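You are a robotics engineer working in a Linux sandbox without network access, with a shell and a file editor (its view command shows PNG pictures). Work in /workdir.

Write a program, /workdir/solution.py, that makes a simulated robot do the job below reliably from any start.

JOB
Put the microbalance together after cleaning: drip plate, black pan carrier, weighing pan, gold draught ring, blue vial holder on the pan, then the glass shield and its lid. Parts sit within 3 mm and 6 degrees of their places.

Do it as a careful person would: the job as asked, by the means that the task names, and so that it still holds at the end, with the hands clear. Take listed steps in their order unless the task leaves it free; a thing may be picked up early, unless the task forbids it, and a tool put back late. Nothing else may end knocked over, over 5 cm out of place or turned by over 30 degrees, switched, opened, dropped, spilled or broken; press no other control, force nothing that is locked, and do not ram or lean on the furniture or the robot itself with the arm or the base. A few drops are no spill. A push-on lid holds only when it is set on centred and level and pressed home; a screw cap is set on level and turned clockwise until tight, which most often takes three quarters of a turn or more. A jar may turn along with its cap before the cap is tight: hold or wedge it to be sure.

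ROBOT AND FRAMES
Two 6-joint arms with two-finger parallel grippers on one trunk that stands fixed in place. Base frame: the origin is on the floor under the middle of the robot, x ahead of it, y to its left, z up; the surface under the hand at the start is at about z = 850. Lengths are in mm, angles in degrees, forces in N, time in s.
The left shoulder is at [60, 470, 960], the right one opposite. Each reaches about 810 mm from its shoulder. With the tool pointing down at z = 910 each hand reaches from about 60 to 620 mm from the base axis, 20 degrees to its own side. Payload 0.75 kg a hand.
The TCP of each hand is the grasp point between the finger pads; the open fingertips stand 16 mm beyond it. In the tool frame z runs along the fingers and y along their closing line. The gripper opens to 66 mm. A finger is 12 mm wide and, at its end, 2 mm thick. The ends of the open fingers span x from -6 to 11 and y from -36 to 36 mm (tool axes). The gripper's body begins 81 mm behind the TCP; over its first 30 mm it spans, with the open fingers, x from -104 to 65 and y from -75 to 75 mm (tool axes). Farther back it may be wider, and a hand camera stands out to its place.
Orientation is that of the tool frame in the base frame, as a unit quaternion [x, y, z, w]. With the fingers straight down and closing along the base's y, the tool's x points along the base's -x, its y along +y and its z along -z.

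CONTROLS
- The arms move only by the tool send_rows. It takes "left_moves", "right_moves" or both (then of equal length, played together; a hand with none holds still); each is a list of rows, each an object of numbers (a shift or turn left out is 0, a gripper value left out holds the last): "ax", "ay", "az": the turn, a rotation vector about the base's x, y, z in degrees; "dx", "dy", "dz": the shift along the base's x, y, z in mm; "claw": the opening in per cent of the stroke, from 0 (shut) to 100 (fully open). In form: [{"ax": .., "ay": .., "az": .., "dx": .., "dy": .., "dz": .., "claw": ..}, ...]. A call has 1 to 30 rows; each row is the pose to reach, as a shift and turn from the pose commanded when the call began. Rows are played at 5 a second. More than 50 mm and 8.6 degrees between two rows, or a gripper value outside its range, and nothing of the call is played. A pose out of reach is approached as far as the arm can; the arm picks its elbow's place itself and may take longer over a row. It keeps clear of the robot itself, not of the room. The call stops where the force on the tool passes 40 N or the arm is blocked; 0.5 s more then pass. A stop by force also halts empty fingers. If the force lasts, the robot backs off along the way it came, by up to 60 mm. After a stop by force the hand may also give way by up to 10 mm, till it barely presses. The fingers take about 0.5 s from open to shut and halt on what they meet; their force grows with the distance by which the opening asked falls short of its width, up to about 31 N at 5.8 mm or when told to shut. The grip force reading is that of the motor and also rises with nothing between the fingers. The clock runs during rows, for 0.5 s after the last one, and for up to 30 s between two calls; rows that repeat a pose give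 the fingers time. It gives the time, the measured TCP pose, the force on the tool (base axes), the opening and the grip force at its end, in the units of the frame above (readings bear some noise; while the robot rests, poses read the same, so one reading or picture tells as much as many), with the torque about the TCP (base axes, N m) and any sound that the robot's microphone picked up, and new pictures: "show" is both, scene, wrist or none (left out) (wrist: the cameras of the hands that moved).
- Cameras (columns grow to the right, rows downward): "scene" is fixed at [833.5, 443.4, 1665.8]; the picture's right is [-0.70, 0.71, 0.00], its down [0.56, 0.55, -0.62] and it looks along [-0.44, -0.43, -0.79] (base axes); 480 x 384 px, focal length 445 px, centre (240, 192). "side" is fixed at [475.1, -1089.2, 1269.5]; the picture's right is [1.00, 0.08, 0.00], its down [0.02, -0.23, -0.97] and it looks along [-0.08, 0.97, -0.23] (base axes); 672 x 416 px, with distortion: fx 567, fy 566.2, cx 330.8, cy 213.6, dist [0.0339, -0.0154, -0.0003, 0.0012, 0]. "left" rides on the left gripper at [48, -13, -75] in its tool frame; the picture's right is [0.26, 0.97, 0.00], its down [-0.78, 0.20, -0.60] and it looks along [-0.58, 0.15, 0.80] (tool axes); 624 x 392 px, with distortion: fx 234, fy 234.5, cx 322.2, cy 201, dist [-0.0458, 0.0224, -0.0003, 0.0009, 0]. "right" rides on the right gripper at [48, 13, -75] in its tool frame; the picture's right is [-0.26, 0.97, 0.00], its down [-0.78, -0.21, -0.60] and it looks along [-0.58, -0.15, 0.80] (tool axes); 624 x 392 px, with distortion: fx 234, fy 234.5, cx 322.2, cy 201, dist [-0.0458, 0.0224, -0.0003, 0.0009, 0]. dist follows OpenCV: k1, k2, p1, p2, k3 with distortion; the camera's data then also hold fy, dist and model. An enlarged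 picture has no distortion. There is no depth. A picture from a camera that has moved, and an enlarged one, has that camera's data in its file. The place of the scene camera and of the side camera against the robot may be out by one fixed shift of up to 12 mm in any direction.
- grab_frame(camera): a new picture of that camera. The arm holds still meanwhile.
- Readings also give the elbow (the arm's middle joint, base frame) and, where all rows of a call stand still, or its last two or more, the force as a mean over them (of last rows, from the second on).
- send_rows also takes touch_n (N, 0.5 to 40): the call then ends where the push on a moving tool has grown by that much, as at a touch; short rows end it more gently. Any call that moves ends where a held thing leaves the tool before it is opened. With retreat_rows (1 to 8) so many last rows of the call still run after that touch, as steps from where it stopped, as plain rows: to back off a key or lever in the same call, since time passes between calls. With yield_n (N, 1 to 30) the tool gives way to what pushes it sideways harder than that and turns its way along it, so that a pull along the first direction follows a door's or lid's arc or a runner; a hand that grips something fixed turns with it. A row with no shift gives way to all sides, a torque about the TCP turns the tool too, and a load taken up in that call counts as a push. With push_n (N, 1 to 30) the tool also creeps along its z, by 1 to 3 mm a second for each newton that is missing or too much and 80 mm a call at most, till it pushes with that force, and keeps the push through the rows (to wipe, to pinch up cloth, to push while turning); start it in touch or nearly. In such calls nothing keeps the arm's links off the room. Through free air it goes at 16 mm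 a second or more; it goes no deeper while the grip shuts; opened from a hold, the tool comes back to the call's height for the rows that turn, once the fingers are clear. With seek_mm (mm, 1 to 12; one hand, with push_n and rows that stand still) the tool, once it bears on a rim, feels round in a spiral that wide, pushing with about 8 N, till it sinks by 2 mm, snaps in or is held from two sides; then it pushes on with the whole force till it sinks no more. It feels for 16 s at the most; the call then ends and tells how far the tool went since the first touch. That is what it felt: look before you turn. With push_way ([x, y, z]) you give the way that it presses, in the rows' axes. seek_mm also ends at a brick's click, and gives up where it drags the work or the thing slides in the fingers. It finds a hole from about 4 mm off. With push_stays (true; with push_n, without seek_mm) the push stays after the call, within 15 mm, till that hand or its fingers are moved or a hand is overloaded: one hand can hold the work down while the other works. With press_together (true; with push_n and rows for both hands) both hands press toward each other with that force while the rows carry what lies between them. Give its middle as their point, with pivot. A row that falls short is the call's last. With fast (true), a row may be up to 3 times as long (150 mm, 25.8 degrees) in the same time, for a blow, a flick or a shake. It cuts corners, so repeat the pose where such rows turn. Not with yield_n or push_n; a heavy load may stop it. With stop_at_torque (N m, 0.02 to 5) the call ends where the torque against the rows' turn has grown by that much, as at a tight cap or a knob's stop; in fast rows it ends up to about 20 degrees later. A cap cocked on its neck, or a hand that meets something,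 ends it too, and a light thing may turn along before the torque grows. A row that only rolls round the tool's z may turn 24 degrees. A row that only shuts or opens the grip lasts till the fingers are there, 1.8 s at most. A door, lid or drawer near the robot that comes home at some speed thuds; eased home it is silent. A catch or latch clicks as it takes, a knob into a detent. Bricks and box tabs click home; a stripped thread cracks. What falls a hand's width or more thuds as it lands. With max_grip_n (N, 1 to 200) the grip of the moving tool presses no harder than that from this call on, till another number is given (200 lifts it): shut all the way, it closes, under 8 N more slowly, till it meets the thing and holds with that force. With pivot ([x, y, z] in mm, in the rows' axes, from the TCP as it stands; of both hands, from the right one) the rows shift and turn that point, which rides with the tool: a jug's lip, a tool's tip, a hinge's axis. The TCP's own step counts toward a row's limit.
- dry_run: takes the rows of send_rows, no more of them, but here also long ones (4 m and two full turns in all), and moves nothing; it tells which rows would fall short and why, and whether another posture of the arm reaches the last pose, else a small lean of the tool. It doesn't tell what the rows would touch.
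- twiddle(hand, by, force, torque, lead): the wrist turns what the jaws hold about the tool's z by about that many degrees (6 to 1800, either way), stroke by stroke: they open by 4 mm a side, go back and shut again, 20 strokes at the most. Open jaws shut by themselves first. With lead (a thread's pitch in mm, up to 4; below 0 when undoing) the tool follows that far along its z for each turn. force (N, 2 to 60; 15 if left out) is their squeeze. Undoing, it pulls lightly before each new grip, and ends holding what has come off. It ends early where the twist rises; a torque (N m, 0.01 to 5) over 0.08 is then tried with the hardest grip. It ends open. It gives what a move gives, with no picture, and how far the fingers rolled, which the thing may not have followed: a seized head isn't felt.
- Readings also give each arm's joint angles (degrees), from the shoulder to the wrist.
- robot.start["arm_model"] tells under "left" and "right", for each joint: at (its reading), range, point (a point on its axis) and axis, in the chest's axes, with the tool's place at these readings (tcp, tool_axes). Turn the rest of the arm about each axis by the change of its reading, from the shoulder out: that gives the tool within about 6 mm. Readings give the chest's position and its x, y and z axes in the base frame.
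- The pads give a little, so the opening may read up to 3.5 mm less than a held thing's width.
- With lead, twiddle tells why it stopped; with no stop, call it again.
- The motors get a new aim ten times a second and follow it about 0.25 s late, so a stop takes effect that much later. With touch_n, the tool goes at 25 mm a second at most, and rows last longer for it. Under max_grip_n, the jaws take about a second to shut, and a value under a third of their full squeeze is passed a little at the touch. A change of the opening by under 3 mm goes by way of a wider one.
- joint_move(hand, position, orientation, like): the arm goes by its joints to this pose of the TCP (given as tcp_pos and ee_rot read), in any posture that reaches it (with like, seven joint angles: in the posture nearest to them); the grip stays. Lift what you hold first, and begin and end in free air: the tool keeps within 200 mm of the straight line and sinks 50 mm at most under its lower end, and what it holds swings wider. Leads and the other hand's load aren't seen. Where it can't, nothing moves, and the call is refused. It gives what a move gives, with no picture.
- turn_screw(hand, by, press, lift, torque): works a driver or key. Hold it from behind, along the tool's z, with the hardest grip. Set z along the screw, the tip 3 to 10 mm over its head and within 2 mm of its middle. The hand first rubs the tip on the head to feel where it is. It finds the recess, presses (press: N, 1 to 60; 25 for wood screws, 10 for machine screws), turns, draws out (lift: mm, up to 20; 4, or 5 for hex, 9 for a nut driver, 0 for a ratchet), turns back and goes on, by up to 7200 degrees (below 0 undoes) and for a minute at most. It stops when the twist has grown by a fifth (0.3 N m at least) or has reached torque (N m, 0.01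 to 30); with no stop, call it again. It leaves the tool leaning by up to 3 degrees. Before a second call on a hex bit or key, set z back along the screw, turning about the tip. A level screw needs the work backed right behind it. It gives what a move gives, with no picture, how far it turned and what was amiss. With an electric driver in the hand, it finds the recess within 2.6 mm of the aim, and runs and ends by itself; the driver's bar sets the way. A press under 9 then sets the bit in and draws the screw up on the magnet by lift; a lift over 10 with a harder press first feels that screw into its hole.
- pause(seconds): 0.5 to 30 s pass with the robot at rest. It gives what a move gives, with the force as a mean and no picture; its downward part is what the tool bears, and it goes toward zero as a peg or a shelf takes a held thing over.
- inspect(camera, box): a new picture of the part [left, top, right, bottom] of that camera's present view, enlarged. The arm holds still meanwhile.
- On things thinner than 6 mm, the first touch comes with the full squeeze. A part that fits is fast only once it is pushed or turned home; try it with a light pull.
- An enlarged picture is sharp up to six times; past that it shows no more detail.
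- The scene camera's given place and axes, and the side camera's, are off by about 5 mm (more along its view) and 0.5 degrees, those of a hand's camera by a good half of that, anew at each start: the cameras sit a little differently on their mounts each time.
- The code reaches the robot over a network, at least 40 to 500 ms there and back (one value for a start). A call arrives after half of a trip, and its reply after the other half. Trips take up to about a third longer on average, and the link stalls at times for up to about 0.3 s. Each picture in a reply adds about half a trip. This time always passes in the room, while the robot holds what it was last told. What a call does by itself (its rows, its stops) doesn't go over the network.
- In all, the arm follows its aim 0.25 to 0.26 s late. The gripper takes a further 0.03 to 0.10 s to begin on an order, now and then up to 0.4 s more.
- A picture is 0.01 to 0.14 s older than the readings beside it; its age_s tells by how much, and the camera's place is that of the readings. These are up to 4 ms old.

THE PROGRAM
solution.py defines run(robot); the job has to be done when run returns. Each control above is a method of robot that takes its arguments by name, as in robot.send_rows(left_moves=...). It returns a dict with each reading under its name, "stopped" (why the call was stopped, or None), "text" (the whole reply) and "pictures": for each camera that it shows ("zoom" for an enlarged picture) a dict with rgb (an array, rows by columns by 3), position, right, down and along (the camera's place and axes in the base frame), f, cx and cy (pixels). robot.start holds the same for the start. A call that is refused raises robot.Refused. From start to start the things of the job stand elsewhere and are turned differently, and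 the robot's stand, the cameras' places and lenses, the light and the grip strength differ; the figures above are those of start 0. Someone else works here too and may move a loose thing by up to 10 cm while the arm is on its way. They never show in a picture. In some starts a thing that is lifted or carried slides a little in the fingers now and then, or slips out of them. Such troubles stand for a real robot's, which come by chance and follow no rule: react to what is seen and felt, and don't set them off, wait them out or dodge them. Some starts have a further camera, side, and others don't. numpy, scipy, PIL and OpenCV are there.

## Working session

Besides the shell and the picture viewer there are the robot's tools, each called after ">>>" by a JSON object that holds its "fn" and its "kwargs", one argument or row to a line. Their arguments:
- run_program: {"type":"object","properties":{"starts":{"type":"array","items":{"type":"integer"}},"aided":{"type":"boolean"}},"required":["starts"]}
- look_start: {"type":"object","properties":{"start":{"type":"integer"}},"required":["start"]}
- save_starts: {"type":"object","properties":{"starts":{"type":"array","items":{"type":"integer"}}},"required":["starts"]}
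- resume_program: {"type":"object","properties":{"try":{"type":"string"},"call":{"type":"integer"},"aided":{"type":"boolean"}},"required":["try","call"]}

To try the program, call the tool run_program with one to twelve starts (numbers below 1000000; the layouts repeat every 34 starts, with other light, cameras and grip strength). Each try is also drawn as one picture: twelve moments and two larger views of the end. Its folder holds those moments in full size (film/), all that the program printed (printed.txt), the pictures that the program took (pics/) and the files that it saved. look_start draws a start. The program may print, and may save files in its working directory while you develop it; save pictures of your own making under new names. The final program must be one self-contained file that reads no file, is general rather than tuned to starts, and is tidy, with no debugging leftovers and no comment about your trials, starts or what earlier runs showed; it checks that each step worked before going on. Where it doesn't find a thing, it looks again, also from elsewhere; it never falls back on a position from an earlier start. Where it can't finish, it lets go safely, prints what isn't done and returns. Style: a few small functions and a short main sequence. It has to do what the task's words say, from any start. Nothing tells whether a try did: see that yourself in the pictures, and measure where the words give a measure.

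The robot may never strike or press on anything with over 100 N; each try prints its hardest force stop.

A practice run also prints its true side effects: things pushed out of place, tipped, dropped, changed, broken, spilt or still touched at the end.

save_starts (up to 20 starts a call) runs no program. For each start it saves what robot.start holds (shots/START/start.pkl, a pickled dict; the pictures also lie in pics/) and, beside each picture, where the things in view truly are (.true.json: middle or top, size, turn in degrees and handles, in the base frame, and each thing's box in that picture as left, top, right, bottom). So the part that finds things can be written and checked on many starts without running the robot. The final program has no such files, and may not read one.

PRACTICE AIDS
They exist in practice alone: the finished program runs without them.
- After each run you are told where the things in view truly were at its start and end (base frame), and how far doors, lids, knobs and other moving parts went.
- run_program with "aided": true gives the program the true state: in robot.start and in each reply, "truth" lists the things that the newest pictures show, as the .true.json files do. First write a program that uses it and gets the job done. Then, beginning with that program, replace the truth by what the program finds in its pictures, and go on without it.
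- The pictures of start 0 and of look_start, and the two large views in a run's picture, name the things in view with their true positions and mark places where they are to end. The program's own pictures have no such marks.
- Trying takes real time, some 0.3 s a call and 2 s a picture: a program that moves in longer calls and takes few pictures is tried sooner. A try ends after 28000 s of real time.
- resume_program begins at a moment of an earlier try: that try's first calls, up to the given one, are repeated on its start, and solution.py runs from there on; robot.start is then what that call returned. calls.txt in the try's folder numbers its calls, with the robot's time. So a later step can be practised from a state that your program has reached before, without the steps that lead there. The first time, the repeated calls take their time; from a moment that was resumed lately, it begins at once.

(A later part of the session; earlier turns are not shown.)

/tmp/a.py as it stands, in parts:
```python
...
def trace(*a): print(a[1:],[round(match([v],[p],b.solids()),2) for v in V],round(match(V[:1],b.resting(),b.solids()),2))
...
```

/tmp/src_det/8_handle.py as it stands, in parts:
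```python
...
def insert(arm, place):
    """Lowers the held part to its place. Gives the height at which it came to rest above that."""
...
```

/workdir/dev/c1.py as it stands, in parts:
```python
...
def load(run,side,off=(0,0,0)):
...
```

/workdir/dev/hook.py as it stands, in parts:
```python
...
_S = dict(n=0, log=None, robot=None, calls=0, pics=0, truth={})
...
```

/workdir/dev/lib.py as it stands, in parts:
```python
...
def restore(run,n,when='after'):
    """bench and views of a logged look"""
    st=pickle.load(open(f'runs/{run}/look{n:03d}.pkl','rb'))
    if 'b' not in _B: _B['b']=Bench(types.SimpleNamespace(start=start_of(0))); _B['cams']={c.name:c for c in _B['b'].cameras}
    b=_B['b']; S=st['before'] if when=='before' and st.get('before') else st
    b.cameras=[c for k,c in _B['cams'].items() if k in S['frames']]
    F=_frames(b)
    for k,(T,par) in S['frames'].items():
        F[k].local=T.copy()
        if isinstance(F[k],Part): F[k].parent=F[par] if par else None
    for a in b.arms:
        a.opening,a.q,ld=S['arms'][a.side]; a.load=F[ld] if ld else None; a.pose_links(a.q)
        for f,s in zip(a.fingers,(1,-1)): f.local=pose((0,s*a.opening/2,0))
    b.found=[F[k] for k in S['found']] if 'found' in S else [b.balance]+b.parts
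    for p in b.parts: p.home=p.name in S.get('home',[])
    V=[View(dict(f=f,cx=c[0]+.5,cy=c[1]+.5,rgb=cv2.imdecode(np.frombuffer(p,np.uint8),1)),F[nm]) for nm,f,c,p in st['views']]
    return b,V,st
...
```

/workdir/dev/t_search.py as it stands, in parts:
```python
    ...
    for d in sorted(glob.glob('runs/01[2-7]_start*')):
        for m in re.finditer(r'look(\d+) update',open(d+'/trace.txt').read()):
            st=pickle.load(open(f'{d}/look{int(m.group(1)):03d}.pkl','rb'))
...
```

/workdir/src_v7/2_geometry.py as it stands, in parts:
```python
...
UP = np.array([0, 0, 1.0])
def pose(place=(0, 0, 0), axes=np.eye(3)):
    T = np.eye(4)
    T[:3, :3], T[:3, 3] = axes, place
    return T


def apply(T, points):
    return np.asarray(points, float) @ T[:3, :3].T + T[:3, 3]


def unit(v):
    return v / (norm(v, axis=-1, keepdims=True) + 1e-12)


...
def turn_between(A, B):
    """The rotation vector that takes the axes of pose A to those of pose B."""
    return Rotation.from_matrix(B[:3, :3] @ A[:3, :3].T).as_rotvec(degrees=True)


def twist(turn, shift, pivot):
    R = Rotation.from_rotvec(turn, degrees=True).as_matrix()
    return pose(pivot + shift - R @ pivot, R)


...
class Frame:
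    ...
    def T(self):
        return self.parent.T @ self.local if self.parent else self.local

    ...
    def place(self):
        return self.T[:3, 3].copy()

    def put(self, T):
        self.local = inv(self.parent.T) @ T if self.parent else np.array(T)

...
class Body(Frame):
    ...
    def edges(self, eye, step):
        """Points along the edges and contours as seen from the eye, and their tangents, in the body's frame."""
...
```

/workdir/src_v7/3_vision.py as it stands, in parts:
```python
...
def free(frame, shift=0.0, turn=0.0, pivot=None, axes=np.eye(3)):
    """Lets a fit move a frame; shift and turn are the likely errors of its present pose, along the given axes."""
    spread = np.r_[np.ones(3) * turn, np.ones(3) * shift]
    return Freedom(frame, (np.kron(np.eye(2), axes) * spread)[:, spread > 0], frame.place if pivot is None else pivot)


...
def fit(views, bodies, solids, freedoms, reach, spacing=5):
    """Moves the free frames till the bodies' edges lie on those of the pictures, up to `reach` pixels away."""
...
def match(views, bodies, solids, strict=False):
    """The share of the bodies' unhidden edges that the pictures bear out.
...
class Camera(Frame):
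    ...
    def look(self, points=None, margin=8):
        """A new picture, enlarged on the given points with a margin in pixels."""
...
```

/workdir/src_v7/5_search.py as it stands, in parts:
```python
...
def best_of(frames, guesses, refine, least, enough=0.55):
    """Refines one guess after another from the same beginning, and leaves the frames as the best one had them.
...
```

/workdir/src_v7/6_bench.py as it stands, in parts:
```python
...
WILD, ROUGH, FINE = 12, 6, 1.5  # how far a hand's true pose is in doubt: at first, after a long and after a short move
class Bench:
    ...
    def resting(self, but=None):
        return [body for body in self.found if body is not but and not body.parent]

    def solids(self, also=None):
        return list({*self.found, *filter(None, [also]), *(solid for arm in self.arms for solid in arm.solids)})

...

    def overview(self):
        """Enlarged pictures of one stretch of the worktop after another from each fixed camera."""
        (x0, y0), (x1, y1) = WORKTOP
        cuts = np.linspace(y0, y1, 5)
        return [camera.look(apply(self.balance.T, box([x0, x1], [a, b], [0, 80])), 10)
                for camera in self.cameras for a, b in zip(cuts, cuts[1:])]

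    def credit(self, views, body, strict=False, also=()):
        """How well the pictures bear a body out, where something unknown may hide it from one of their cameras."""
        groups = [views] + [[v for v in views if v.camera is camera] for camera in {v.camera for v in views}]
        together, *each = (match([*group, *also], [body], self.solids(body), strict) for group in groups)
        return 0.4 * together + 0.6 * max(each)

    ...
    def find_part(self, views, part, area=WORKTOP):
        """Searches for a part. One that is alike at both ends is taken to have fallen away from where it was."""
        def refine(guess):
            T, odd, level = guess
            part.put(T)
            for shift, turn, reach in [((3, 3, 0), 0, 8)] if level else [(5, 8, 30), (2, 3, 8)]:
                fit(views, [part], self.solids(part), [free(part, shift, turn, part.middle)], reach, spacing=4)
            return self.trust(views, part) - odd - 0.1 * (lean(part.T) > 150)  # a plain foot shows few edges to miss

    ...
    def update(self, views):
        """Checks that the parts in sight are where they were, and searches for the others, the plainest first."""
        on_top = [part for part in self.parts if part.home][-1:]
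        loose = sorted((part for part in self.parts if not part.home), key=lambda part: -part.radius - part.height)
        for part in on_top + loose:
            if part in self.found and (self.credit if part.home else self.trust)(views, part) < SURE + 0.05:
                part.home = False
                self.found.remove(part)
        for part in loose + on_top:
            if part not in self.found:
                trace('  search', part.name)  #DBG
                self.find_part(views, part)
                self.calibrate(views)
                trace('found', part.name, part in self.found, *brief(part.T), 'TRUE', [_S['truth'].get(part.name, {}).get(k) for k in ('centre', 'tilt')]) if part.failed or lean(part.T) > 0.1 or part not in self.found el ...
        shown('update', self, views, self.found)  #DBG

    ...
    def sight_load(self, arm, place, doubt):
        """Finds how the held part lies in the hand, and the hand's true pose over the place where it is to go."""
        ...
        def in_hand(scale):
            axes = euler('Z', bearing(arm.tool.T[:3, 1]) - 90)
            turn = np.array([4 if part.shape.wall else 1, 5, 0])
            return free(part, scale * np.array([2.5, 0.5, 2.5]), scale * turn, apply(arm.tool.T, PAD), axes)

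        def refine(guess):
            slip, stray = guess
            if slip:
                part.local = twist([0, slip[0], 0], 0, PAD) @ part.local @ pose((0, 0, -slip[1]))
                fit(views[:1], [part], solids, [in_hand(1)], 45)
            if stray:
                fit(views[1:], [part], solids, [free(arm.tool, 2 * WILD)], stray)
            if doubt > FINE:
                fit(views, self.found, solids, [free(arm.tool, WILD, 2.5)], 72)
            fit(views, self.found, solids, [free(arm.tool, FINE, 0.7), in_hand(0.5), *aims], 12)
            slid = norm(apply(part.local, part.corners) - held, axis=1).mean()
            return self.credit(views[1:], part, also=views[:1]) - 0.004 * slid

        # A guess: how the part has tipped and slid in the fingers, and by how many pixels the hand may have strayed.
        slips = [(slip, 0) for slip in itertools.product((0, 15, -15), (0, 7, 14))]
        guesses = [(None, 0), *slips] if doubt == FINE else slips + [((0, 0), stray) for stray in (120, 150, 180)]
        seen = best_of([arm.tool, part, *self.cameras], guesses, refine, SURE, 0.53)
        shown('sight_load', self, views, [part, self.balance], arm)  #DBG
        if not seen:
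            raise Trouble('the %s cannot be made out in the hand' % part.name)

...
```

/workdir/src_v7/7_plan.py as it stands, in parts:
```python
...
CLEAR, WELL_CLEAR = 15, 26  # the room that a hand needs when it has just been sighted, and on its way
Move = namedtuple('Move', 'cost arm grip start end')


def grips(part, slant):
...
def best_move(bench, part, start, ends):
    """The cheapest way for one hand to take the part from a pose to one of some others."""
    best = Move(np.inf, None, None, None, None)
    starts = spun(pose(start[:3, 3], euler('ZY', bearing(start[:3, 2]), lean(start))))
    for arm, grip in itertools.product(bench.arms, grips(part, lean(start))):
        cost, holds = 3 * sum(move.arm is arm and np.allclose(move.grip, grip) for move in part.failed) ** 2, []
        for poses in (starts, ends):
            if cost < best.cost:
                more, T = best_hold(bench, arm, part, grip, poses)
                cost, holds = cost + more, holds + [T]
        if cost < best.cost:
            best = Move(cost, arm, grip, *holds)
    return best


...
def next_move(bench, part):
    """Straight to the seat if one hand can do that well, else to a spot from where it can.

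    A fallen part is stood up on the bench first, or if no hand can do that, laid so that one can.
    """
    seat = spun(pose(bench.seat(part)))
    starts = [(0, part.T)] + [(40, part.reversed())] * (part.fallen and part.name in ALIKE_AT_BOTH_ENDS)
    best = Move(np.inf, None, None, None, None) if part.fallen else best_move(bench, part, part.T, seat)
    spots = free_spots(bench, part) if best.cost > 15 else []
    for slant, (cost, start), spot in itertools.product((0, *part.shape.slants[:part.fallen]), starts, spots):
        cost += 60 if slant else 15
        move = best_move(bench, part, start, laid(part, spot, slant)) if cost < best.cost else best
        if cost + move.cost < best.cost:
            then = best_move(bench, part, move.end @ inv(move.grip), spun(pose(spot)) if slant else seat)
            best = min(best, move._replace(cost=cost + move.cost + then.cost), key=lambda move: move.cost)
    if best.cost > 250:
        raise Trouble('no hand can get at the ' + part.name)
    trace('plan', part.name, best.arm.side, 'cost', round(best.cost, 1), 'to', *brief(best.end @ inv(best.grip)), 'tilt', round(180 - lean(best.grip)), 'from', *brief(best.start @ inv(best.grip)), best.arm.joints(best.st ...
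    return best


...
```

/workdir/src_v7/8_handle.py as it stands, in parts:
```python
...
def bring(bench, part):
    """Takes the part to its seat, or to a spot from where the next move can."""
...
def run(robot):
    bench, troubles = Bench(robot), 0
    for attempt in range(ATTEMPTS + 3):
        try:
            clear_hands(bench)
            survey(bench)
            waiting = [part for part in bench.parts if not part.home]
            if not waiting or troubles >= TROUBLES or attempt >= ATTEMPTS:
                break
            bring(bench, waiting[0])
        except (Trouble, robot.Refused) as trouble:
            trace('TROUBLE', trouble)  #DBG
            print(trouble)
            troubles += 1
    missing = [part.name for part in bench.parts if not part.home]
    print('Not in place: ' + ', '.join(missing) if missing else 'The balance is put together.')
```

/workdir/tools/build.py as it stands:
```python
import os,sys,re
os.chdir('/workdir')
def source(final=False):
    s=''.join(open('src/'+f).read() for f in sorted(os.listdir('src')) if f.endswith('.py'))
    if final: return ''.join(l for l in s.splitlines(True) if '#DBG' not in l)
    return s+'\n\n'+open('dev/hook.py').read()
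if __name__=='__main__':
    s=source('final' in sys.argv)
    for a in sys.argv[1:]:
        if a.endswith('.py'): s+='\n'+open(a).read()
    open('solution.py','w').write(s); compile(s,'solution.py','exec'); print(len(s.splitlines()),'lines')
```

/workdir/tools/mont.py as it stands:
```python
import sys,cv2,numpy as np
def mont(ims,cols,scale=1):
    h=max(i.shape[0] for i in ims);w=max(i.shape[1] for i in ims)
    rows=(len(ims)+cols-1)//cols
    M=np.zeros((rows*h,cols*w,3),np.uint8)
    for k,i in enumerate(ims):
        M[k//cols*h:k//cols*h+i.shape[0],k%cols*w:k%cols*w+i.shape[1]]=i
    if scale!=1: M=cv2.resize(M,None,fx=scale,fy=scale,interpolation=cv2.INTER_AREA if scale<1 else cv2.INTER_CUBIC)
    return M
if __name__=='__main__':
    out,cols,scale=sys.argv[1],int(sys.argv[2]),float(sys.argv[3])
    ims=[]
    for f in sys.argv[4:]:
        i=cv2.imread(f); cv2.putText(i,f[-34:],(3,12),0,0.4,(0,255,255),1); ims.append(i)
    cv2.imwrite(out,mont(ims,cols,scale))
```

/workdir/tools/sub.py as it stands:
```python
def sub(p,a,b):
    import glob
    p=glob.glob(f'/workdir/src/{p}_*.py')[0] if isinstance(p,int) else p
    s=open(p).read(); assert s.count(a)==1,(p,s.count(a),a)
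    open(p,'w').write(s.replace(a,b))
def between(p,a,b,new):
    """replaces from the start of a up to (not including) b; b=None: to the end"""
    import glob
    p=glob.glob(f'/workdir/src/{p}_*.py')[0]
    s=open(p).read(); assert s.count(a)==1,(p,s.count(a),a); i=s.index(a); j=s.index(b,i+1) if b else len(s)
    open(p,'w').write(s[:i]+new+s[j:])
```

View /workdir/view/a.png

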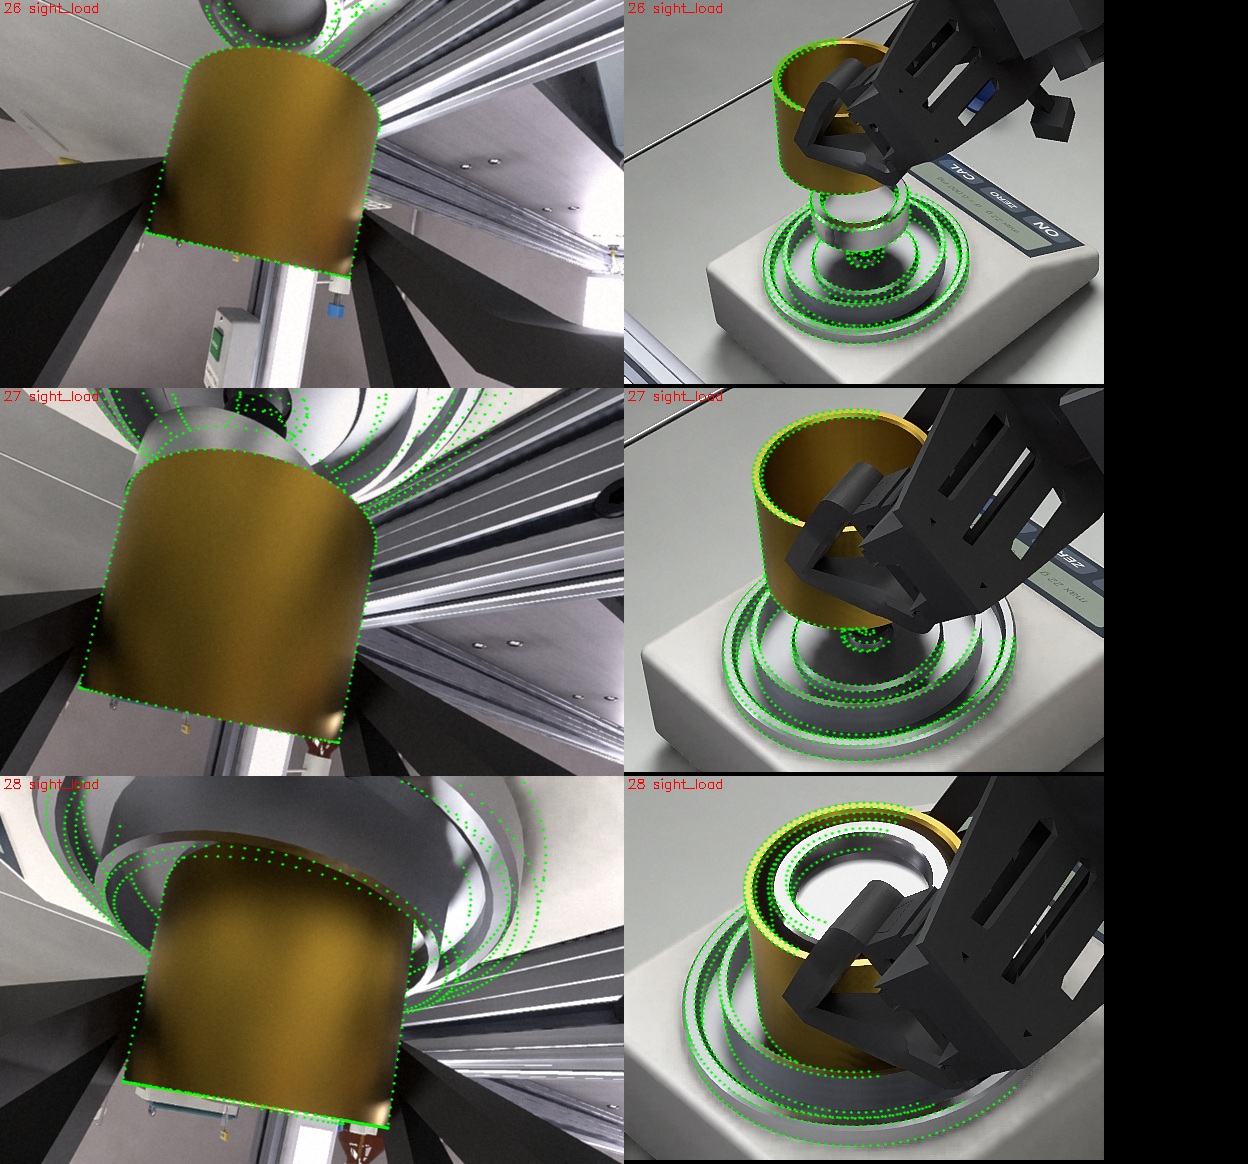

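```bash
cd /workdir && cat dev/t_loads.py; python dev/digest.py 020 | grep -o "L[0-9]*\.[0-9x]*([^)]*ERR[^)]*)" | tr '\n' ' '; echo; python dev/digest.py 019 | grep -o "L[0-9]*\.[0-9x]*([^)]*ERR[^)]*)" | tr '\n' ' ';  echo; python dev/digest.py 018 | grep -o "L[0-9]*\.[0-9x]*([^)]*ERR[^)]*)" | tr '\n' ' '
```

```text
exec(open('/workdir/dev/lib.py').read())
cv2.setNumThreads(1)
# repeats all logged sight_load looks of some runs: t_loads.py part/of runs...
import io,re
shown=lambda *a:None
k,of=map(int,sys.argv[1].split('/')); jobs=[]; E=[]
for r in sys.argv[2:]:
    for d in sorted(glob.glob(f'runs/{r}*')):
        jobs+=[(os.path.basename(d),int(m.group(1))) for m in re.finditer(r'look(\d+) sight_load',open(d+'/trace.txt').read())]
for run,n in jobs[k::of]:
    b,V,st=restore(run,n); p=[a.load for a in b.arms if a.load][0]
    if p.name not in st['truth']: continue
    tb=st['truth']['microbalance']['centre']; true=st['truth'][p.name]['centre']-np.array([tb[0]+28,tb[1],850])
    old=norm(p.middle-b.balance.place-true)
    b,V,st=restore(run,n,'before'); args=st['before']['args']; arm=[x for x in b.arms if x.side==args[0]][0]; _S['log']=io.StringIO()
    b.close_ups=lambda *a:(V,[free(c,turn=0.02) for c in b.cameras]); t=time.process_time(); fail=''
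    try: b.sight_load(arm,args[-1],args[1])
    except Trouble: fail='FAIL'
    new=norm(p.middle-b.balance.place-true); sc=[float(l.split()[-1]) for l in _S['log'].getvalue().splitlines()]
    E.append((old,new,max(sc),len(sc),time.process_time()-t))
    if fail or new>old+0.7 or old>new+0.7 or max(sc)<0.4: print(run,n,p.name,args[1],fail,'old %.1f new %.1f sc %.2f x%d'%E[-1][:4],flush=True)
print(len(E),np.percentile(E,[5,50,90,98],axis=0).T.round(2).tolist())
L26.74(6.7,-0.5,135 l3 t50 ERR4.6) L27.72(2.4,-1.5,96 l1 t50 ERR4.4) L28.72(0.6,-0.7,56 l3 t49 ERR3.8) L12.58(-0.9,2.7,114 l2 t20 ERR2.7) L58.57(-1.1,5.7,184 l1 t21 ERR1.3) 
L38.67(-246.7,67.0,47 l2 t30 ERR2.7) L39.68(-245.8,66.9,10 l1 t30 ERR2.9) L40.67(-246.8,68.6,-0 l0 t30 ERR3.4) L5.62(-224.2,-116.9,66 l7 t31 ERR5.8) L6.62(-222.1,-118.1,12 l1 t31 ERR4.2) L7.62(-221.2,-115.8,5 l2 t34 ERR4.6) L12.57x4(6.0,12.7,126 l2 t21 ERR11.1) L13.55x2(-0.0,-1.2,73 l5 t22 ERR11.6) L14.56x2(2.0,2.2,73 l10 t27 ERR13.0) L15.58(2.4,2.6,73 l10 t27 ERR13.8) L19.60(-8.0,5.1,130 l2 t29 ERR11.5) L20.60(-0.5,-0.8,72 l4 t30 ERR11.0) L21.60(2.3,3.1,68 l6 t32 ERR11.3) L22.59(2.6,3.7,65 l2 t31 ERR12.1) L26.63(-14.1,-1.6,125 l2 t20 ERR6.3) L27.65(0.1,0.5,71 l0 t20 ERR7.1) L28.69(1.7,1.4,60 l2 t22 ERR8.1) L29.64(2.3,-0.7,76 l2 t22 ERR9.6) L30.18x10(0.2,0.5,61 l2 t22 ERR4.0) L34.62(-12.3,-3.7,120 l2 t31 ERR6.2) L35.64(-0.9,-1.1,71 l2 t31 ERR6.1) L36.72(2.1,1.3,61 l2 t33 ERR7.7) L37.66(2.0,2.4,67 l2 t33 ERR8.6) L38.65x2(1.9,0.7,70 l13 t29 ERR9.2) L39.69(1.7,0.1,69 l13 t29 ERR8.0) L40.68(0.9,0.1,57 l2 t31 ERR4.6) L41.66(1.2,-0.3,60 l6 t31 ERR3.0) L42.71(1.6,0.4,58 l2 t33 ERR5.7) L46.62(0.3,9.3,129 l1 t20 ERR12.2) L47.60(0.1,-1.1,73 l4 t20 ERR11.8) L48.57(2.7,3.0,63 l1 t23 ERR11.2) L49.57(2.7,3.6,66 l4 t22 ERR12.0) L50.57x2(1.1,1.6,72 l11 t23 ERR12.4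) L51.60(1.1,1.6,72 l10 t23 ERR12.2) L55.63(-9.6,-1.2,122 l2 t35 ERR6.8) L56.66(-1.8,-0.5,69 l1 t35 ERR4.6) L57.73(0.8,-0.8,56 l2 t37 ERR4.1) L58.67(-1.4,1.4,66 l2 t36 ERR5.0) L59.73(0.9,-1.0,56 l1 t37 ERR4.2) L60.66(-1.1,0.2,65 l2 t36 ERR4.2) L61.73(1.4,0.3,58 l1 t39 ERR6.1) L62.66(-1.2,-0.7,66 l1 t38 ERR4.5) L63.72(1.1,-1.0,56 l2 t39 ERR4.3) L67.61(-11.8,5.8,123 l2 t34 ERR11.9) L68.62(0.3,-1.0,72 l3 t35 ERR11.3) L69.58x2(1.1,1.7,71 l10 t36 ERR11.6) L70.60(1.1,1.9,71 l10 t36 ERR11.7) L74.63(0.4,13.4,129 l3 t31 ERR12.3) L75.59x2(1.3,-1.4,74 l6 t33 ERR12.5) L76.60x2(0.1,0.9,75 l7 t34 ERR13.7) L77.63(0.2,1.1,75 l8 t34 ERR13.8) L78.58x2(-0.0,2.0,75 l9 t34 ERR14.9) L79.60(-0.3,1.5,74 l9 t35 ERR13.8) L80.56x2(0.4,2.2,75 l11 t37 ERR14.7) L81.59(0.3,2.4,75 l11 t37 ERR14.5) L91.64(14.9,1.2,107 l4 t40 ERR22.9) L92.15x10(0.6,0.7,71 l1 t40 ERR21.5) L99.58(7.0,5.4,118 l0 t40 ERR22.6) L100.50x10(0.2,-3.9,83 l30 t12 ERR22.5) L104.66(0.4,7.7,118 l3 t46 ERR22.3) L105.16x10(0.1,0.2,71 l2 t46 ERR23.1) L109.60(22.4,-2.1,116 l3 t35 ERR22.6) L110.55x8(-0.2,-2.9,81 l29 t7 ERR22.4) L57.54(-0.9,-0.1,184 l1 t20 ERR1.9) L58.53x10(-0.2,-0.2,159 l0 t20 ERR1.8) L53.63(-3.6,-1.6,181 l1 t45 ERR1.5) L54.65(0.3,1.4,158 l0 t45 ERR1.4) L5.71(-224.6,-113.7,50 l3 t22 ERR2.4) L6.70(-221.2,-110.3,8 l2 t22 ERR2.5) L7.68(-223.7,-108.0,0 l1 t22 ERR2.0) L12.45x12(-1.5,5.6,115 l2 t20 ERR2.4) L13.53(-0.1,-0.3,69 l0 t20 ERR2.0) L33.76(-183.5,-103.2,29 l0 t21 ERR2.2) L34.77(-182.5,-97.7,11 l1 t21 ERR1.9) L35.75(-183.0,-97.7,1 l0 t23 ERR1.8) L53.54(-3.3,3.4,131 l1 t30 ERR2.9) L60.44x12(0.8,1.4,186 l0 t29 ERR2.3) L61.48x10(0.4,-0.3,159 l0 t30 ERR1.7) L62.47x10(0.2,-0.1,153 l0 t30 ERR1.4) L63.48x10(0.3,-0.0,155 l0 t30 ERR1.7) L64.47x10(0.1,-0.5,147 l2 t31 ERR1.3) 
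L7.68(-113.2,-267.9,1 l2 t21 ERR1.4) L21.49x10(0.4,-0.3,84 l0 t33 ERR1.9) L40.64(-7.9,7.9,146 l1 t21 ERR1.4) L5.32x18(-223.1,-148.0,29 l1 t51 ERR6.1) L9.39x18(-217.6,-198.5,29 l2 t44 ERR1.8) L10.43x10(-221.8,-198.3,9 l2 t44 ERR2.0) L11.44x10(-222.4,-197.3,1 l0 t44 ERR2.4) L38.59(-133.2,-149.4,8 l0 t21 ERR1.4) L39.59(-133.3,-148.1,0 l1 t22 ERR1.4) 
```

```bash
cd /workdir && export OMP_NUM_THREADS=1 && cat > dev/t_loads2.py <<'EOF'
exec(open('/workdir/dev/lib.py').read())
cv2.setNumThreads(1)
# repeats the ROUGH sight_load looks over the balance: t_loads2.py part/of cams repeats runs... [patch.py]
import io,re
shown=lambda *a:None
k,of=map(int,sys.argv[1].split('/')); cams=int(sys.argv[2]); rep=int(sys.argv[3]); jobs=[]; E=[]
for r in sys.argv[4:]:
    if r.endswith('.py'): exec(open(r).read()); continue
    for d in sorted(glob.glob(f'runs/{r}*')):
        if d.endswith('019_start152'): continue
        jobs+=[(os.path.basename(d),int(m.group(1))) for m in re.finditer(r'look(\d+) sight_load',open(d+'/trace.txt').read())]
J=[]
for run,n in jobs:
    st=pickle.load(open(f'runs/{run}/look{n:03d}.pkl','rb'))
    if st['before']['args'][1]>FINE and st['before']['args'][-1][2]>870: J.append((run,n))
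for run,n in J[k::of]:
  for _ in range(rep):
    b,V,st=restore(run,n,'before'); p=[a.load for a in b.arms if a.load][0]
    if cams==1: V=V[:2]; b.cameras=b.cameras[:1]
    tb=st['truth']['microbalance']['centre']; true=st['truth'][p.name]['centre']-np.array([tb[0]+28,tb[1],850])
    args=st['before']['args']; arm=[x for x in b.arms if x.side==args[0]][0]; _S['log']=io.StringIO()
    if os.environ.get('KICK'): arm.tool.put(twist(np.random.default_rng(n+_).normal(size=3)*.8,np.random.default_rng(n+99+_).normal(size=3)*float(os.environ['KICK']),arm.tool.place)@arm.tool.T)
    b.close_ups=lambda *a:(V,[free(c,turn=0.02) for c in b.cameras]); t=time.process_time(); fail=''
    try: b.sight_load(arm,args[-1],args[1])
    except Trouble: fail='FAIL'
    new=norm(p.middle-b.balance.place-true); sc=[float(l.split()[-1]) for l in _S['log'].getvalue().splitlines()]
    hand=match(V[:1],b.resting(),b.solids()); cnt=sum(len(V[0].edges(x,b.solids(),4).points) for x in b.resting())
    E.append((new,max(sc),hand,len(sc),time.process_time()-t))
    if fail or new>2.5 or hand<.3: print(run,n,p.name,fail,'err %.1f sc %.2f hand %.2f x%d'%E[-1][:4],cnt,flush=True)
print(len(E),np.percentile(E,[5,50,90,98],axis=0).T.round(2).tolist())
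EOF
time (KICK=4 python dev/t_loads2.py 0/2 1 1 018 019 020 > /tmp/a.txt 2>&1 & KICK=4 python dev/t_loads2.py 1/2 1 1 018 019 020 > /tmp/b.txt 2>&1; wait); cat /tmp/a.txt /tmp/b.txt
```

```text
019_start63 12 drip plate  err 2.8 sc 0.45 hand 0.65 x12 120
019_start63 60 shield lid  err 2.4 sc 0.44 hand 0.23 x12 3
020_start137 26 draught ring  err 19.8 sc 0.69 hand 0.22 x1 169
020_start155 58 shield lid  err 2.2 sc 0.57 hand 0.00 x1 0
93 [[0.2, 0.59, 1.22, 2.47], [0.46, 0.61, 0.71, 0.71], [0.45, 0.62, 0.7, 0.74], [1.0, 1.0, 12.0, 12.0], [1.07, 1.63, 14.83, 21.01]]
018_start119 55 glass shield  err 1.2 sc 0.70 hand 0.00 x1 0
019_start63 53 glass shield  err 2.6 sc 0.54 hand 0.44 x1 188
020_start152 12 drip plate  err 2.7 sc 0.58 hand 0.62 x1 180
93 [[0.24, 0.63, 1.06, 1.92], [0.48, 0.59, 0.72, 0.73], [0.48, 0.61, 0.68, 0.72], [1.0, 1.0, 12.0, 12.0], [1.09, 1.71, 16.42, 19.42]]
real	6m14.091s
user	11m56.136s
sys	0m11.643s
```

```bash
cd /workdir && export OMP_NUM_THREADS=1 && cat > dev/t_one.py <<'EOF'
exec(open('/workdir/dev/lib.py').read())
cv2.setNumThreads(1)
# one sight_load look with random kicks: t_one.py kick repeats run/n ...
import io
shown=lambda *a:None
kick=float(sys.argv[1]); rep=int(sys.argv[2])
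for a in sys.argv[3:]:
    run,n=a.split('/'); n=int(n); out=a
    for i in range(rep):
        b,V,st=restore(run,n,'before'); p=[a.load for a in b.arms if a.load][0]
        tb=st['truth']['microbalance']['centre']; true=st['truth'][p.name]['centre']-np.array([tb[0]+28,tb[1],850])
        args=st['before']['args']; arm=[x for x in b.arms if x.side==args[0]][0]; _S['log']=io.StringIO(); R=np.random.default_rng(i)
        if i: arm.tool.put(twist(R.normal(size=3)*.2*kick,R.normal(size=3)*kick,arm.tool.place)@arm.tool.T)
        b.close_ups=lambda *a:(V,[free(c,turn=0.02) for c in b.cameras]); fail=''; T0=arm.tool.T
        try: b.sight_load(arm,args[-1],args[1])
        except Trouble: fail='FAIL'
        sc=[float(l.split()[-1]) for l in _S['log'].getvalue().splitlines()]
        out+=f' | {fail}{norm(p.middle-b.balance.place-true):.1f} s{max(sc):.2f}x{len(sc)} h{match(V[:1],b.resting(),b.solids()):.2f}'
        if not i: out+=f' moved {arm.tool.place-T0[:3,3]} {turn_between(T0,arm.tool.T)}'
    print(out,flush=True)
EOF
python dev/t_one.py 3 8 020_start137/26; python dev/t_one.py 0.5 3 020_start137/27 020_start137/28
python - <<'EOF'
import sys; sys.path.insert(0,'/workdir/tools')
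from sub import *
sub(6,'''                fit(views, self.found, solids, [free(arm.tool, WILD, 2.5)], 72)
''','''                fit(views, self.found, solids, [free(arm.tool, WILD, 2.5)], 72)
            sightline = np.outer(unit(part.place - self.cameras[0].place), UP)  # one camera cannot tell the depth
            fit(views, self.found, solids, [free(arm.tool, (0, 0, 2 * doubt), axes=sightline)], 48)
''')
EOF
python dev/t_one.py 3 8 020_start137/26; python dev/t_one.py 0.5 3 020_start137/27 020_start137/28
```

```text
020_start137/26 | 6.8 s0.74x1 h0.18 moved [ 4.4 -1.5  6.3] [-1.1 -2.4 -0.4] | 14.9 s0.71x1 h0.22 | 10.0 s0.72x1 h0.19 | 0.4 s0.74x1 h0.40 | 0.4 s0.75x1 h0.40 | 0.4 s0.74x1 h0.41 | 16.8 s0.69x1 h0.24 | 6.8 s0.74x1 h0.18
020_start137/27 | 6.8 s0.72x1 h0.18 moved [ 0.9  0.9 -1. ] [-0.4  0.2  0.1] | 6.7 s0.72x1 h0.19 | 6.8 s0.72x1 h0.19
020_start137/28 | 5.9 s0.54x1 h0.19 moved [2.  0.9 0.2] [-1.1  1.   0.1] | 7.2 s0.76x2 h0.13 | 7.1 s0.76x2 h0.12
020_start137/26 | 0.4 s0.74x1 h0.42 moved [ 7.2  3.1 10.8] [-1.4 -2.4 -0.3] | 14.9 s0.71x1 h0.22 | 0.4 s0.74x1 h0.41 | 0.4 s0.75x1 h0.40 | 19.7 s0.69x1 h0.22 | 0.4 s0.74x1 h0.41 | 0.4 s0.74x1 h0.41 | 16.7 s0.70x1 h0.23
020_start137/27 | 0.4 s0.75x1 h0.55 moved [3.7 5.2 3.5] [ 0.1 -0.1  0.1] | 3.8 s0.73x1 h0.22 | 10.3 s0.69x1 h0.19
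020_start137/28 | 0.8 s0.62x1 h0.64 moved [4.2 4.8 3.3] [ 0.5 -0.2  0.2] | 1.5 s0.63x1 h0.25 | 7.1 s0.73x1 h0.12
```

```bash
cd /workdir && export OMP_NUM_THREADS=1 && python - <<'EOF'
import sys; sys.path.insert(0,'/workdir/tools')
from sub import *
sub(6,'''            sightline = np.outer(unit(part.place - self.cameras[0].place), UP)  # one camera cannot tell the depth
            fit(views, self.found, solids, [free(arm.tool, (0, 0, 2 * doubt), axes=sightline)], 48)
''','')
sub(6,'''            fit(views, self.found, solids, [free(arm.tool, FINE, 0.7), in_hand(0.5), *aims], 12)
            slid = norm(apply(part.local, part.corners) - held, axis=1).mean()
            return self.credit(views[1:], part, also=views[:1]) - 0.004 * slid
''','''            return settle()

        def deepen(shift):
            """One fixed camera can hardly tell how far off the part is; the hand's view of the other things can."""
            arm.tool.put(pose(shift * unit(part.place - self.cameras[0].place)) @ arm.tool.T)
            return (settle() + match(views[:1], self.resting(), solids)) / 2 - 0.001 * abs(shift)
''')
sub(6,'''        def refine(guess):
            slip, stray = guess
''','''        def settle():
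            fit(views, self.found, solids, [free(arm.tool, FINE, 0.7), in_hand(0.5), *aims], 12)
            slid = norm(apply(part.local, part.corners) - held, axis=1).mean()
            return self.credit(views[1:], part, also=views[:1]) - 0.004 * slid

        def refine(guess):
            slip, stray = guess
''')
sub(6,'''        shown('sight_load', self, views''','''        if seen and match(views[:1], self.resting(), solids) < 0.45:
            best_of([arm.tool, part, *self.cameras], sorted(range(-21, 22, 3), key=abs), deepen, 0)
        shown('sight_load', self, views''')
EOF
python dev/t_one.py 3 8 020_start137/26; python dev/t_one.py 0.5 3 020_start137/27 020_start137/28;  python dev/t_one.py 0.5 2 019_start152/12 019_start152/26 019_start152/55 018_start119/55 020_start155/58 019_start63/60 018_start119/56
```

```text
020_start137/26 | 0.4 s0.74x5 h0.42 moved [ 7.2  3.1 10.7] [-1.4 -2.4 -0.3] | 0.6 s0.70x13 h0.40 | 0.4 s0.74x5 h0.41 | 0.4 s0.73x5 h0.41 | 0.4 s0.69x13 h0.40 | 0.4 s0.74x2 h0.41 | 0.4 s0.73x2 h0.42 | 0.6 s0.69x16 h0.40
020_start137/27 | 0.4 s0.72x5 h0.55 moved [3.7 5.2 3.5] [ 0.1 -0.1  0.1] | 0.4 s0.72x5 h0.55 | 0.4 s0.72x5 h0.55
020_start137/28 | 0.8 s0.65x3 h0.64 moved [4.2 4.8 3.3] [ 0.5 -0.2  0.4] | 0.8 s0.73x3 h0.62 | 0.8 s0.73x3 h0.62
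019_start152/12 | 4.8 s0.57x16 h0.45 moved [7.2 7.7 3.1] [0.3 0.5 0.7] | 11.8 s0.57x16 h0.42
019_start152/26 | 6.3 s0.63x16 h0.43 moved [-11.8  -1.1   9.7] [-0.7 -2.3  0. ] | 6.5 s0.63x16 h0.44
019_start152/55 | 6.8 s0.63x16 h0.43 moved [-8.6  0.3  9.8] [-0.7 -1.2  0.5] | 6.8 s0.63x16 h0.43
018_start119/55 | 0.5 s0.75x16 h0.00 moved [ 3.  -2.9  6.1] [-1.5 -1.9  0.2] | 0.5 s0.75x16 h0.00
020_start155/58 | 18.4 s0.57x16 h0.53 moved [ -5.1  17.3 -11.5] [ 1.3 -0.2 -0.1] | 18.4 s0.57x16 h0.53
019_start63/60 | 4.1 s0.44x27 h0.27 moved [ 0.5 -0.6  5.2] [-0.2  0.5 -0. ] | 2.7 s0.44x27 h0.26
018_start119/56 | 0.7 s0.77x1 h0.60 moved [-0.9 -0.5 -0.4] [ 0.  -0.1 -0.1] | 0.7 s0.77x1 h0.59
```

```bash
cd /workdir && export OMP_NUM_THREADS=1 && python - <<'EOF'
import sys; sys.path.insert(0,'/workdir/tools')
from sub import *
sub(6,"return (settle() + match(views[:1], self.resting(), solids)) / 2 - 0.001 * abs(shift)","return (settle() + match(views[:1], self.found, solids)) / 2 - 0.001 * abs(shift)")
sub(6,"if seen and match(views[:1], self.resting(), solids) < 0.45:","if seen and match(views[:1], self.found, solids) < match(views[:1], [part], solids) - 0.12:")
sub(6,"deepen, 0)","deepen, 0, 1)")
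EOF
python dev/t_one.py 3 8 020_start137/26; python dev/t_one.py 0.5 3 020_start137/27 020_start137/28;  python dev/t_one.py 0.5 2 018_start119/55 020_start155/58 019_start63/60 018_start119/56
time (python dev/t_loads.py 0/2 018 020 > /tmp/a.txt 2>&1 & python dev/t_loads.py 1/2 018 020 > /tmp/b.txt 2>&1; wait); cat /tmp/a.txt /tmp/b.txt
```

```text
020_start137/26 | 0.4 s0.74x16 h0.42 moved [ 7.2  3.1 10.7] [-1.4 -2.4 -0.3] | 1.6 s0.71x16 h0.35 | 0.4 s0.71x16 h0.40 | 0.4 s0.74x1 h0.40 | 1.8 s0.70x16 h0.35 | 0.4 s0.74x1 h0.41 | 0.4 s0.74x1 h0.41 | 1.6 s0.70x16 h0.35
020_start137/27 | 0.4 s0.72x16 h0.55 moved [3.7 5.2 3.5] [ 0.1 -0.1  0.1] | 0.4 s0.72x16 h0.55 | 0.4 s0.72x16 h0.55
020_start137/28 | 5.1 s0.57x1 h0.18 moved [2.  1.6 0.7] [-0.9  0.8  0.1] | 6.7 s0.54x1 h0.20 | 0.8 s0.71x16 h0.62
018_start119/55 | 0.5 s0.75x1 h0.00 moved [ 3.  -2.9  6.1] [-1.5 -1.9  0.2] | 0.5 s0.75x1 h0.00
020_start155/58 | 1.7 s0.57x1 h0.00 moved [0.  2.5 0.2] [ 0.2 -0.3 -0. ] | 1.7 s0.57x1 h0.00
019_start63/60 | 2.3 s0.44x12 h0.23 moved [ 0.5 -0.9  3.2] [-0.1  0.2 -0. ] | 2.2 s0.44x12 h0.23
018_start119/56 | 0.7 s0.77x1 h0.60 moved [-0.9 -0.5 -0.4] [ 0.  -0.1 -0.1] | 0.7 s0.77x1 h0.59
Still running in the background as job /tmp/bash_jobs.1000/aa778abea150 (pid 9732).
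```

```bash
cd /workdir && sleep 120; cat /tmp/a.txt /tmp/b.txt; cat /tmp/bash_jobs.1000/aa778abea150/rc
```

```text
020_start137 26 draught ring 6  old 6.6 new 1.6 sc 0.70 x16
202 [[0.28, 0.54, 0.93, 2.35], [0.28, 0.54, 0.93, 1.93], [0.51, 0.62, 0.72, 0.77], [1.0, 1.0, 10.0, 15.92], [0.35, 0.89, 4.44, 20.82]]
018_start125 5 drip plate 6  old 6.5 new 2.2 sc 0.42 x12
020_start137 27 draught ring 1.5  old 6.5 new 0.4 sc 0.72 x16
201 [[0.23, 0.55, 0.9, 1.75], [0.23, 0.55, 0.86, 1.75], [0.52, 0.64, 0.72, 0.77], [1.0, 1.0, 3.0, 12.0], [0.38, 0.84, 3.97, 19.58]]
0
```

```bash
cd /workdir && export OMP_NUM_THREADS=1 && cat > dev/t_homes.py <<'EOF'
exec(open('/workdir/dev/lib.py').read())
cv2.setNumThreads(1)
import re
k,of=map(int,sys.argv[1].split('/')); R={}
for d in sorted(sum((glob.glob(f'runs/{r}*') for r in sys.argv[2:]),[]))[k::of]:
    if d.endswith('019_start152'): continue
    for m in re.finditer(r'look(\d+) update',open(d+'/trace.txt').read()):
        b,V,st=restore(os.path.basename(d),int(m.group(1))); H=[p for p in b.parts if p.home]
        for p in H:
            n=sum(len(v.edges(p,b.solids(),4).points) for v in V)
            R.setdefault((p.name.split()[-1],H[-1].name.split()[-1]),[]).append((b.credit(V,p),n,d[5:],m.group(1)))
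pickle.dump(R,open(f'/tmp/homes{k}.pkl','wb'))
EOF
time (python dev/t_homes.py 0/2 018 019 020 & python dev/t_homes.py 1/2 018 019 020; wait); python - <<'EOF'
import pickle,numpy as np
R={}
for k in (0,1):
    for a,b in pickle.load(open(f'/tmp/homes{k}.pkl','rb')).items(): R.setdefault(a,[]).extend(b)
for a,b in sorted(R.items()):
    c=np.array([x[:2] for x in b]); print(a,len(b),np.percentile(c[:,0],[0,10,50]).round(2),np.percentile(c[:,1],[0,50]).round(),min(b)[2:])
EOF
```

```text
('carrier', 'carrier') 31 [0.   0.57 0.65] [  0. 277.] ('020_start137', '30')
('carrier', 'holder') 28 [0. 0. 0.] [0. 0.] ('018_start101', '40')
('carrier', 'lid') 26 [0. 0. 0.] [0. 0.] ('018_start101', '54')
('carrier', 'pan') 33 [0.   0.   0.46] [ 0. 19.] ('019_start137', '23')
('carrier', 'ring') 26 [0. 0. 0.] [0. 0.] ('018_start101', '31')
('carrier', 'shield') 31 [0. 0. 0.] [0. 0.] ('018_start101', '47')
('holder', 'holder') 28 [0.48 0.53 0.6 ] [229. 312.] ('019_start63', '50')
('holder', 'lid') 26 [0.   0.   0.26] [ 0. 89.] ('019_start140', '56')
('holder', 'shield') 31 [0.47 0.52 0.58] [199. 288.] ('020_start158', '51')
('lid', 'lid') 26 [0.49 0.57 0.66] [578. 912.] ('020_start155', '62')
('pan', 'holder') 28 [0.41 0.55 0.7 ] [325. 450.] ('020_start155', '40')
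('pan', 'lid') 26 [0.   0.32 0.49] [  0. 286.] ('019_start63', '66')
('pan', 'pan') 33 [0.36 0.53 0.58] [427. 605.] ('020_start155', '25')
('pan', 'ring') 26 [0.41 0.57 0.64] [406. 590.] ('020_start155', '33')
('pan', 'shield') 31 [0.37 0.58 0.68] [235. 380.] ('020_start155', '47')
('plate', 'carrier') 31 [0.38 0.62 0.66] [317. 873.] ('020_start155', '16')
('plate', 'holder') 28 [0.33 0.44 0.61] [200. 368.] ('019_start155', '39')
('plate', 'lid') 26 [0.29 0.47 0.56] [127. 366.] ('019_start155', '61')
('plate', 'pan') 33 [0.38 0.58 0.64] [265. 699.] ('020_start155', '25')
('plate', 'plate') 57 [0.43 0.63 0.68] [318. 759.] ('020_start155', '9')
('plate', 'ring') 26 [0.34 0.49 0.61] [201. 410.] ('020_start155', '33')
('plate', 'shield') 31 [0.31 0.55 0.6 ] [191. 353.] ('019_start155', '46')
('ring', 'holder') 28 [0.34 0.53 0.67] [354. 528.] ('020_start155', '40')
('ring', 'lid') 26 [0.   0.37 0.53] [  0. 384.] ('019_start63', '66')
('ring', 'ring') 26 [0.38 0.62 0.67] [363. 572.] ('020_start155', '33')
('ring', 'shield') 31 [0.32 0.57 0.65] [295. 453.] ('020_start155', '47')
('shield', 'lid') 26 [0.36 0.48 0.63] [212. 468.] ('019_start155', '61')
('shield', 'shield') 31 [0.51 0.61 0.72] [ 726. 1115.] ('020_start155', '47')
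real	0m50.095s
user	1m28.681s
sys	0m0.895s
```

```bash
cd /workdir && export OMP_NUM_THREADS=1 && python - <<'EOF'
import sys; sys.path.insert(0,'/workdir/tools')
from sub import *
sub(6,'''    def overview(self):''','''    def askew(self):
        """The parts that lie on the balance but are not home."""
        return [part for part in self.parts if part in self.resting() and not part.home
                and norm((part.middle - self.balance.place)[:2]) < 55]

    def overview(self):''')
sub(6,"on_top = [part for part in self.parts if part.home][-1:]","on_top = [part for part in self.parts if part.home and not self.askew()][-1:]")
sub(7,'''    A fallen part is stood up on the bench first, or if no hand can do that, laid so that one can.
''','''    A part that is askew or has fallen is stood on the bench first, or if no hand can do that, laid so that one can.
''')
sub(7,'''    best = Move(np.inf, None, None, None, None) if part.fallen else best_move(bench, part, part.T, seat)
''','''    best = NO_MOVE if part.fallen or part in bench.askew() else best_move(bench, part, part.T, seat)
''')
sub(7,"    best = Move(np.inf, None, None, None, None)\n","    best = NO_MOVE\n")
sub(7,"Move = namedtuple('Move', 'cost arm grip start end')\n","Move = namedtuple('Move', 'cost arm grip start end')\nNO_MOVE = Move(np.inf, None, None, None, None)\n")
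sub(8,"            bring(bench, waiting[0])\n","            bring(bench, (bench.askew() or waiting[:1])[-1])\n")
EOF
cat > dev/x_askew.py <<'EOF'
# practice only: sets some parts down badly the first time, to practise the recovery
_put, _done = put, set()
def put(bench, part, move):
    off = {'draught ring': (6, 3, 4), 'vial holder': (-4, 4, 6), 'glass shield': (5, -4, 7), 'drip plate': (4, 4, 8), 'weighing pan': (-5, 3, 5), 'shield lid': (6, 6, 7)}.get(part.name)
    pick_these = [('draught ring', 'shield lid'), ('drip plate', 'vial holder'), ('weighing pan', 'glass shield')][int(round((bench.balance.place[0] - 483) / 50)) % 3]
    if part.name in pick_these and part.name not in _done and (move.end @ inv(move.grip))[2, 3] > 870:
        _done.add(part.name); trace('ASKEW', part.name)
        move = move._replace(end=pose(off) @ move.end)
    _put(bench, part, move)
EOF
python tools/build.py dev/x_askew.py; python - <<'EOF'
import glob,json
for s in range(34):
    for f in glob.glob(f'/workdir/shots/{s}/pics/*scene.true.json'):
        print(s,[t['centre'][:2] for t in json.load(open(f))['things'] if t['name']=='microbalance'],end='; ')
EOF
```

```text
1308 lines
0 [[555.0, 90.0]]; 1 [[455.0, 140.0]]; 2 [[455.0, 190.0]]; 3 [[455.0, 190.0]]; 4 [[505.0, 40.0]]; 5 [[455.0, 140.0]]; 6 [[505.0, 90.0]]; 7 [[505.0, 40.0]]; 8 [[455.0, 190.0]]; 9 [[455.0, -10.0]]; 10 [[505.0, -10.0]]; 11 [[505.0, 40.0]]; 12 [[455.0, 190.0]]; 13 [[455.0, 40.0]]; 14 [[455.0, 190.0]]; 15 [[555.0, -10.0]]; 16 [[555.0, 140.0]]; 17 [[555.0, 90.0]]; 18 [[455.0, 40.0]]; 19 [[505.0, 190.0]]; 20 [[505.0, 140.0]]; 21 [[555.0, 90.0]]; 22 [[505.0, -10.0]]; 23 [[555.0, 140.0]]; 24 [[455.0, 140.0]]; 25 [[505.0, 40.0]]; 26 [[505.0, 40.0]]; 27 [[455.0, 140.0]]; 28 [[505.0, 190.0]]; 29 [[505.0, 90.0]]; 30 [[505.0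, -10.0]]; 31 [[455.0, 90.0]]; 32 [[505.0, 90.0]]; 33 [[455.0, 40.0]]; 
```

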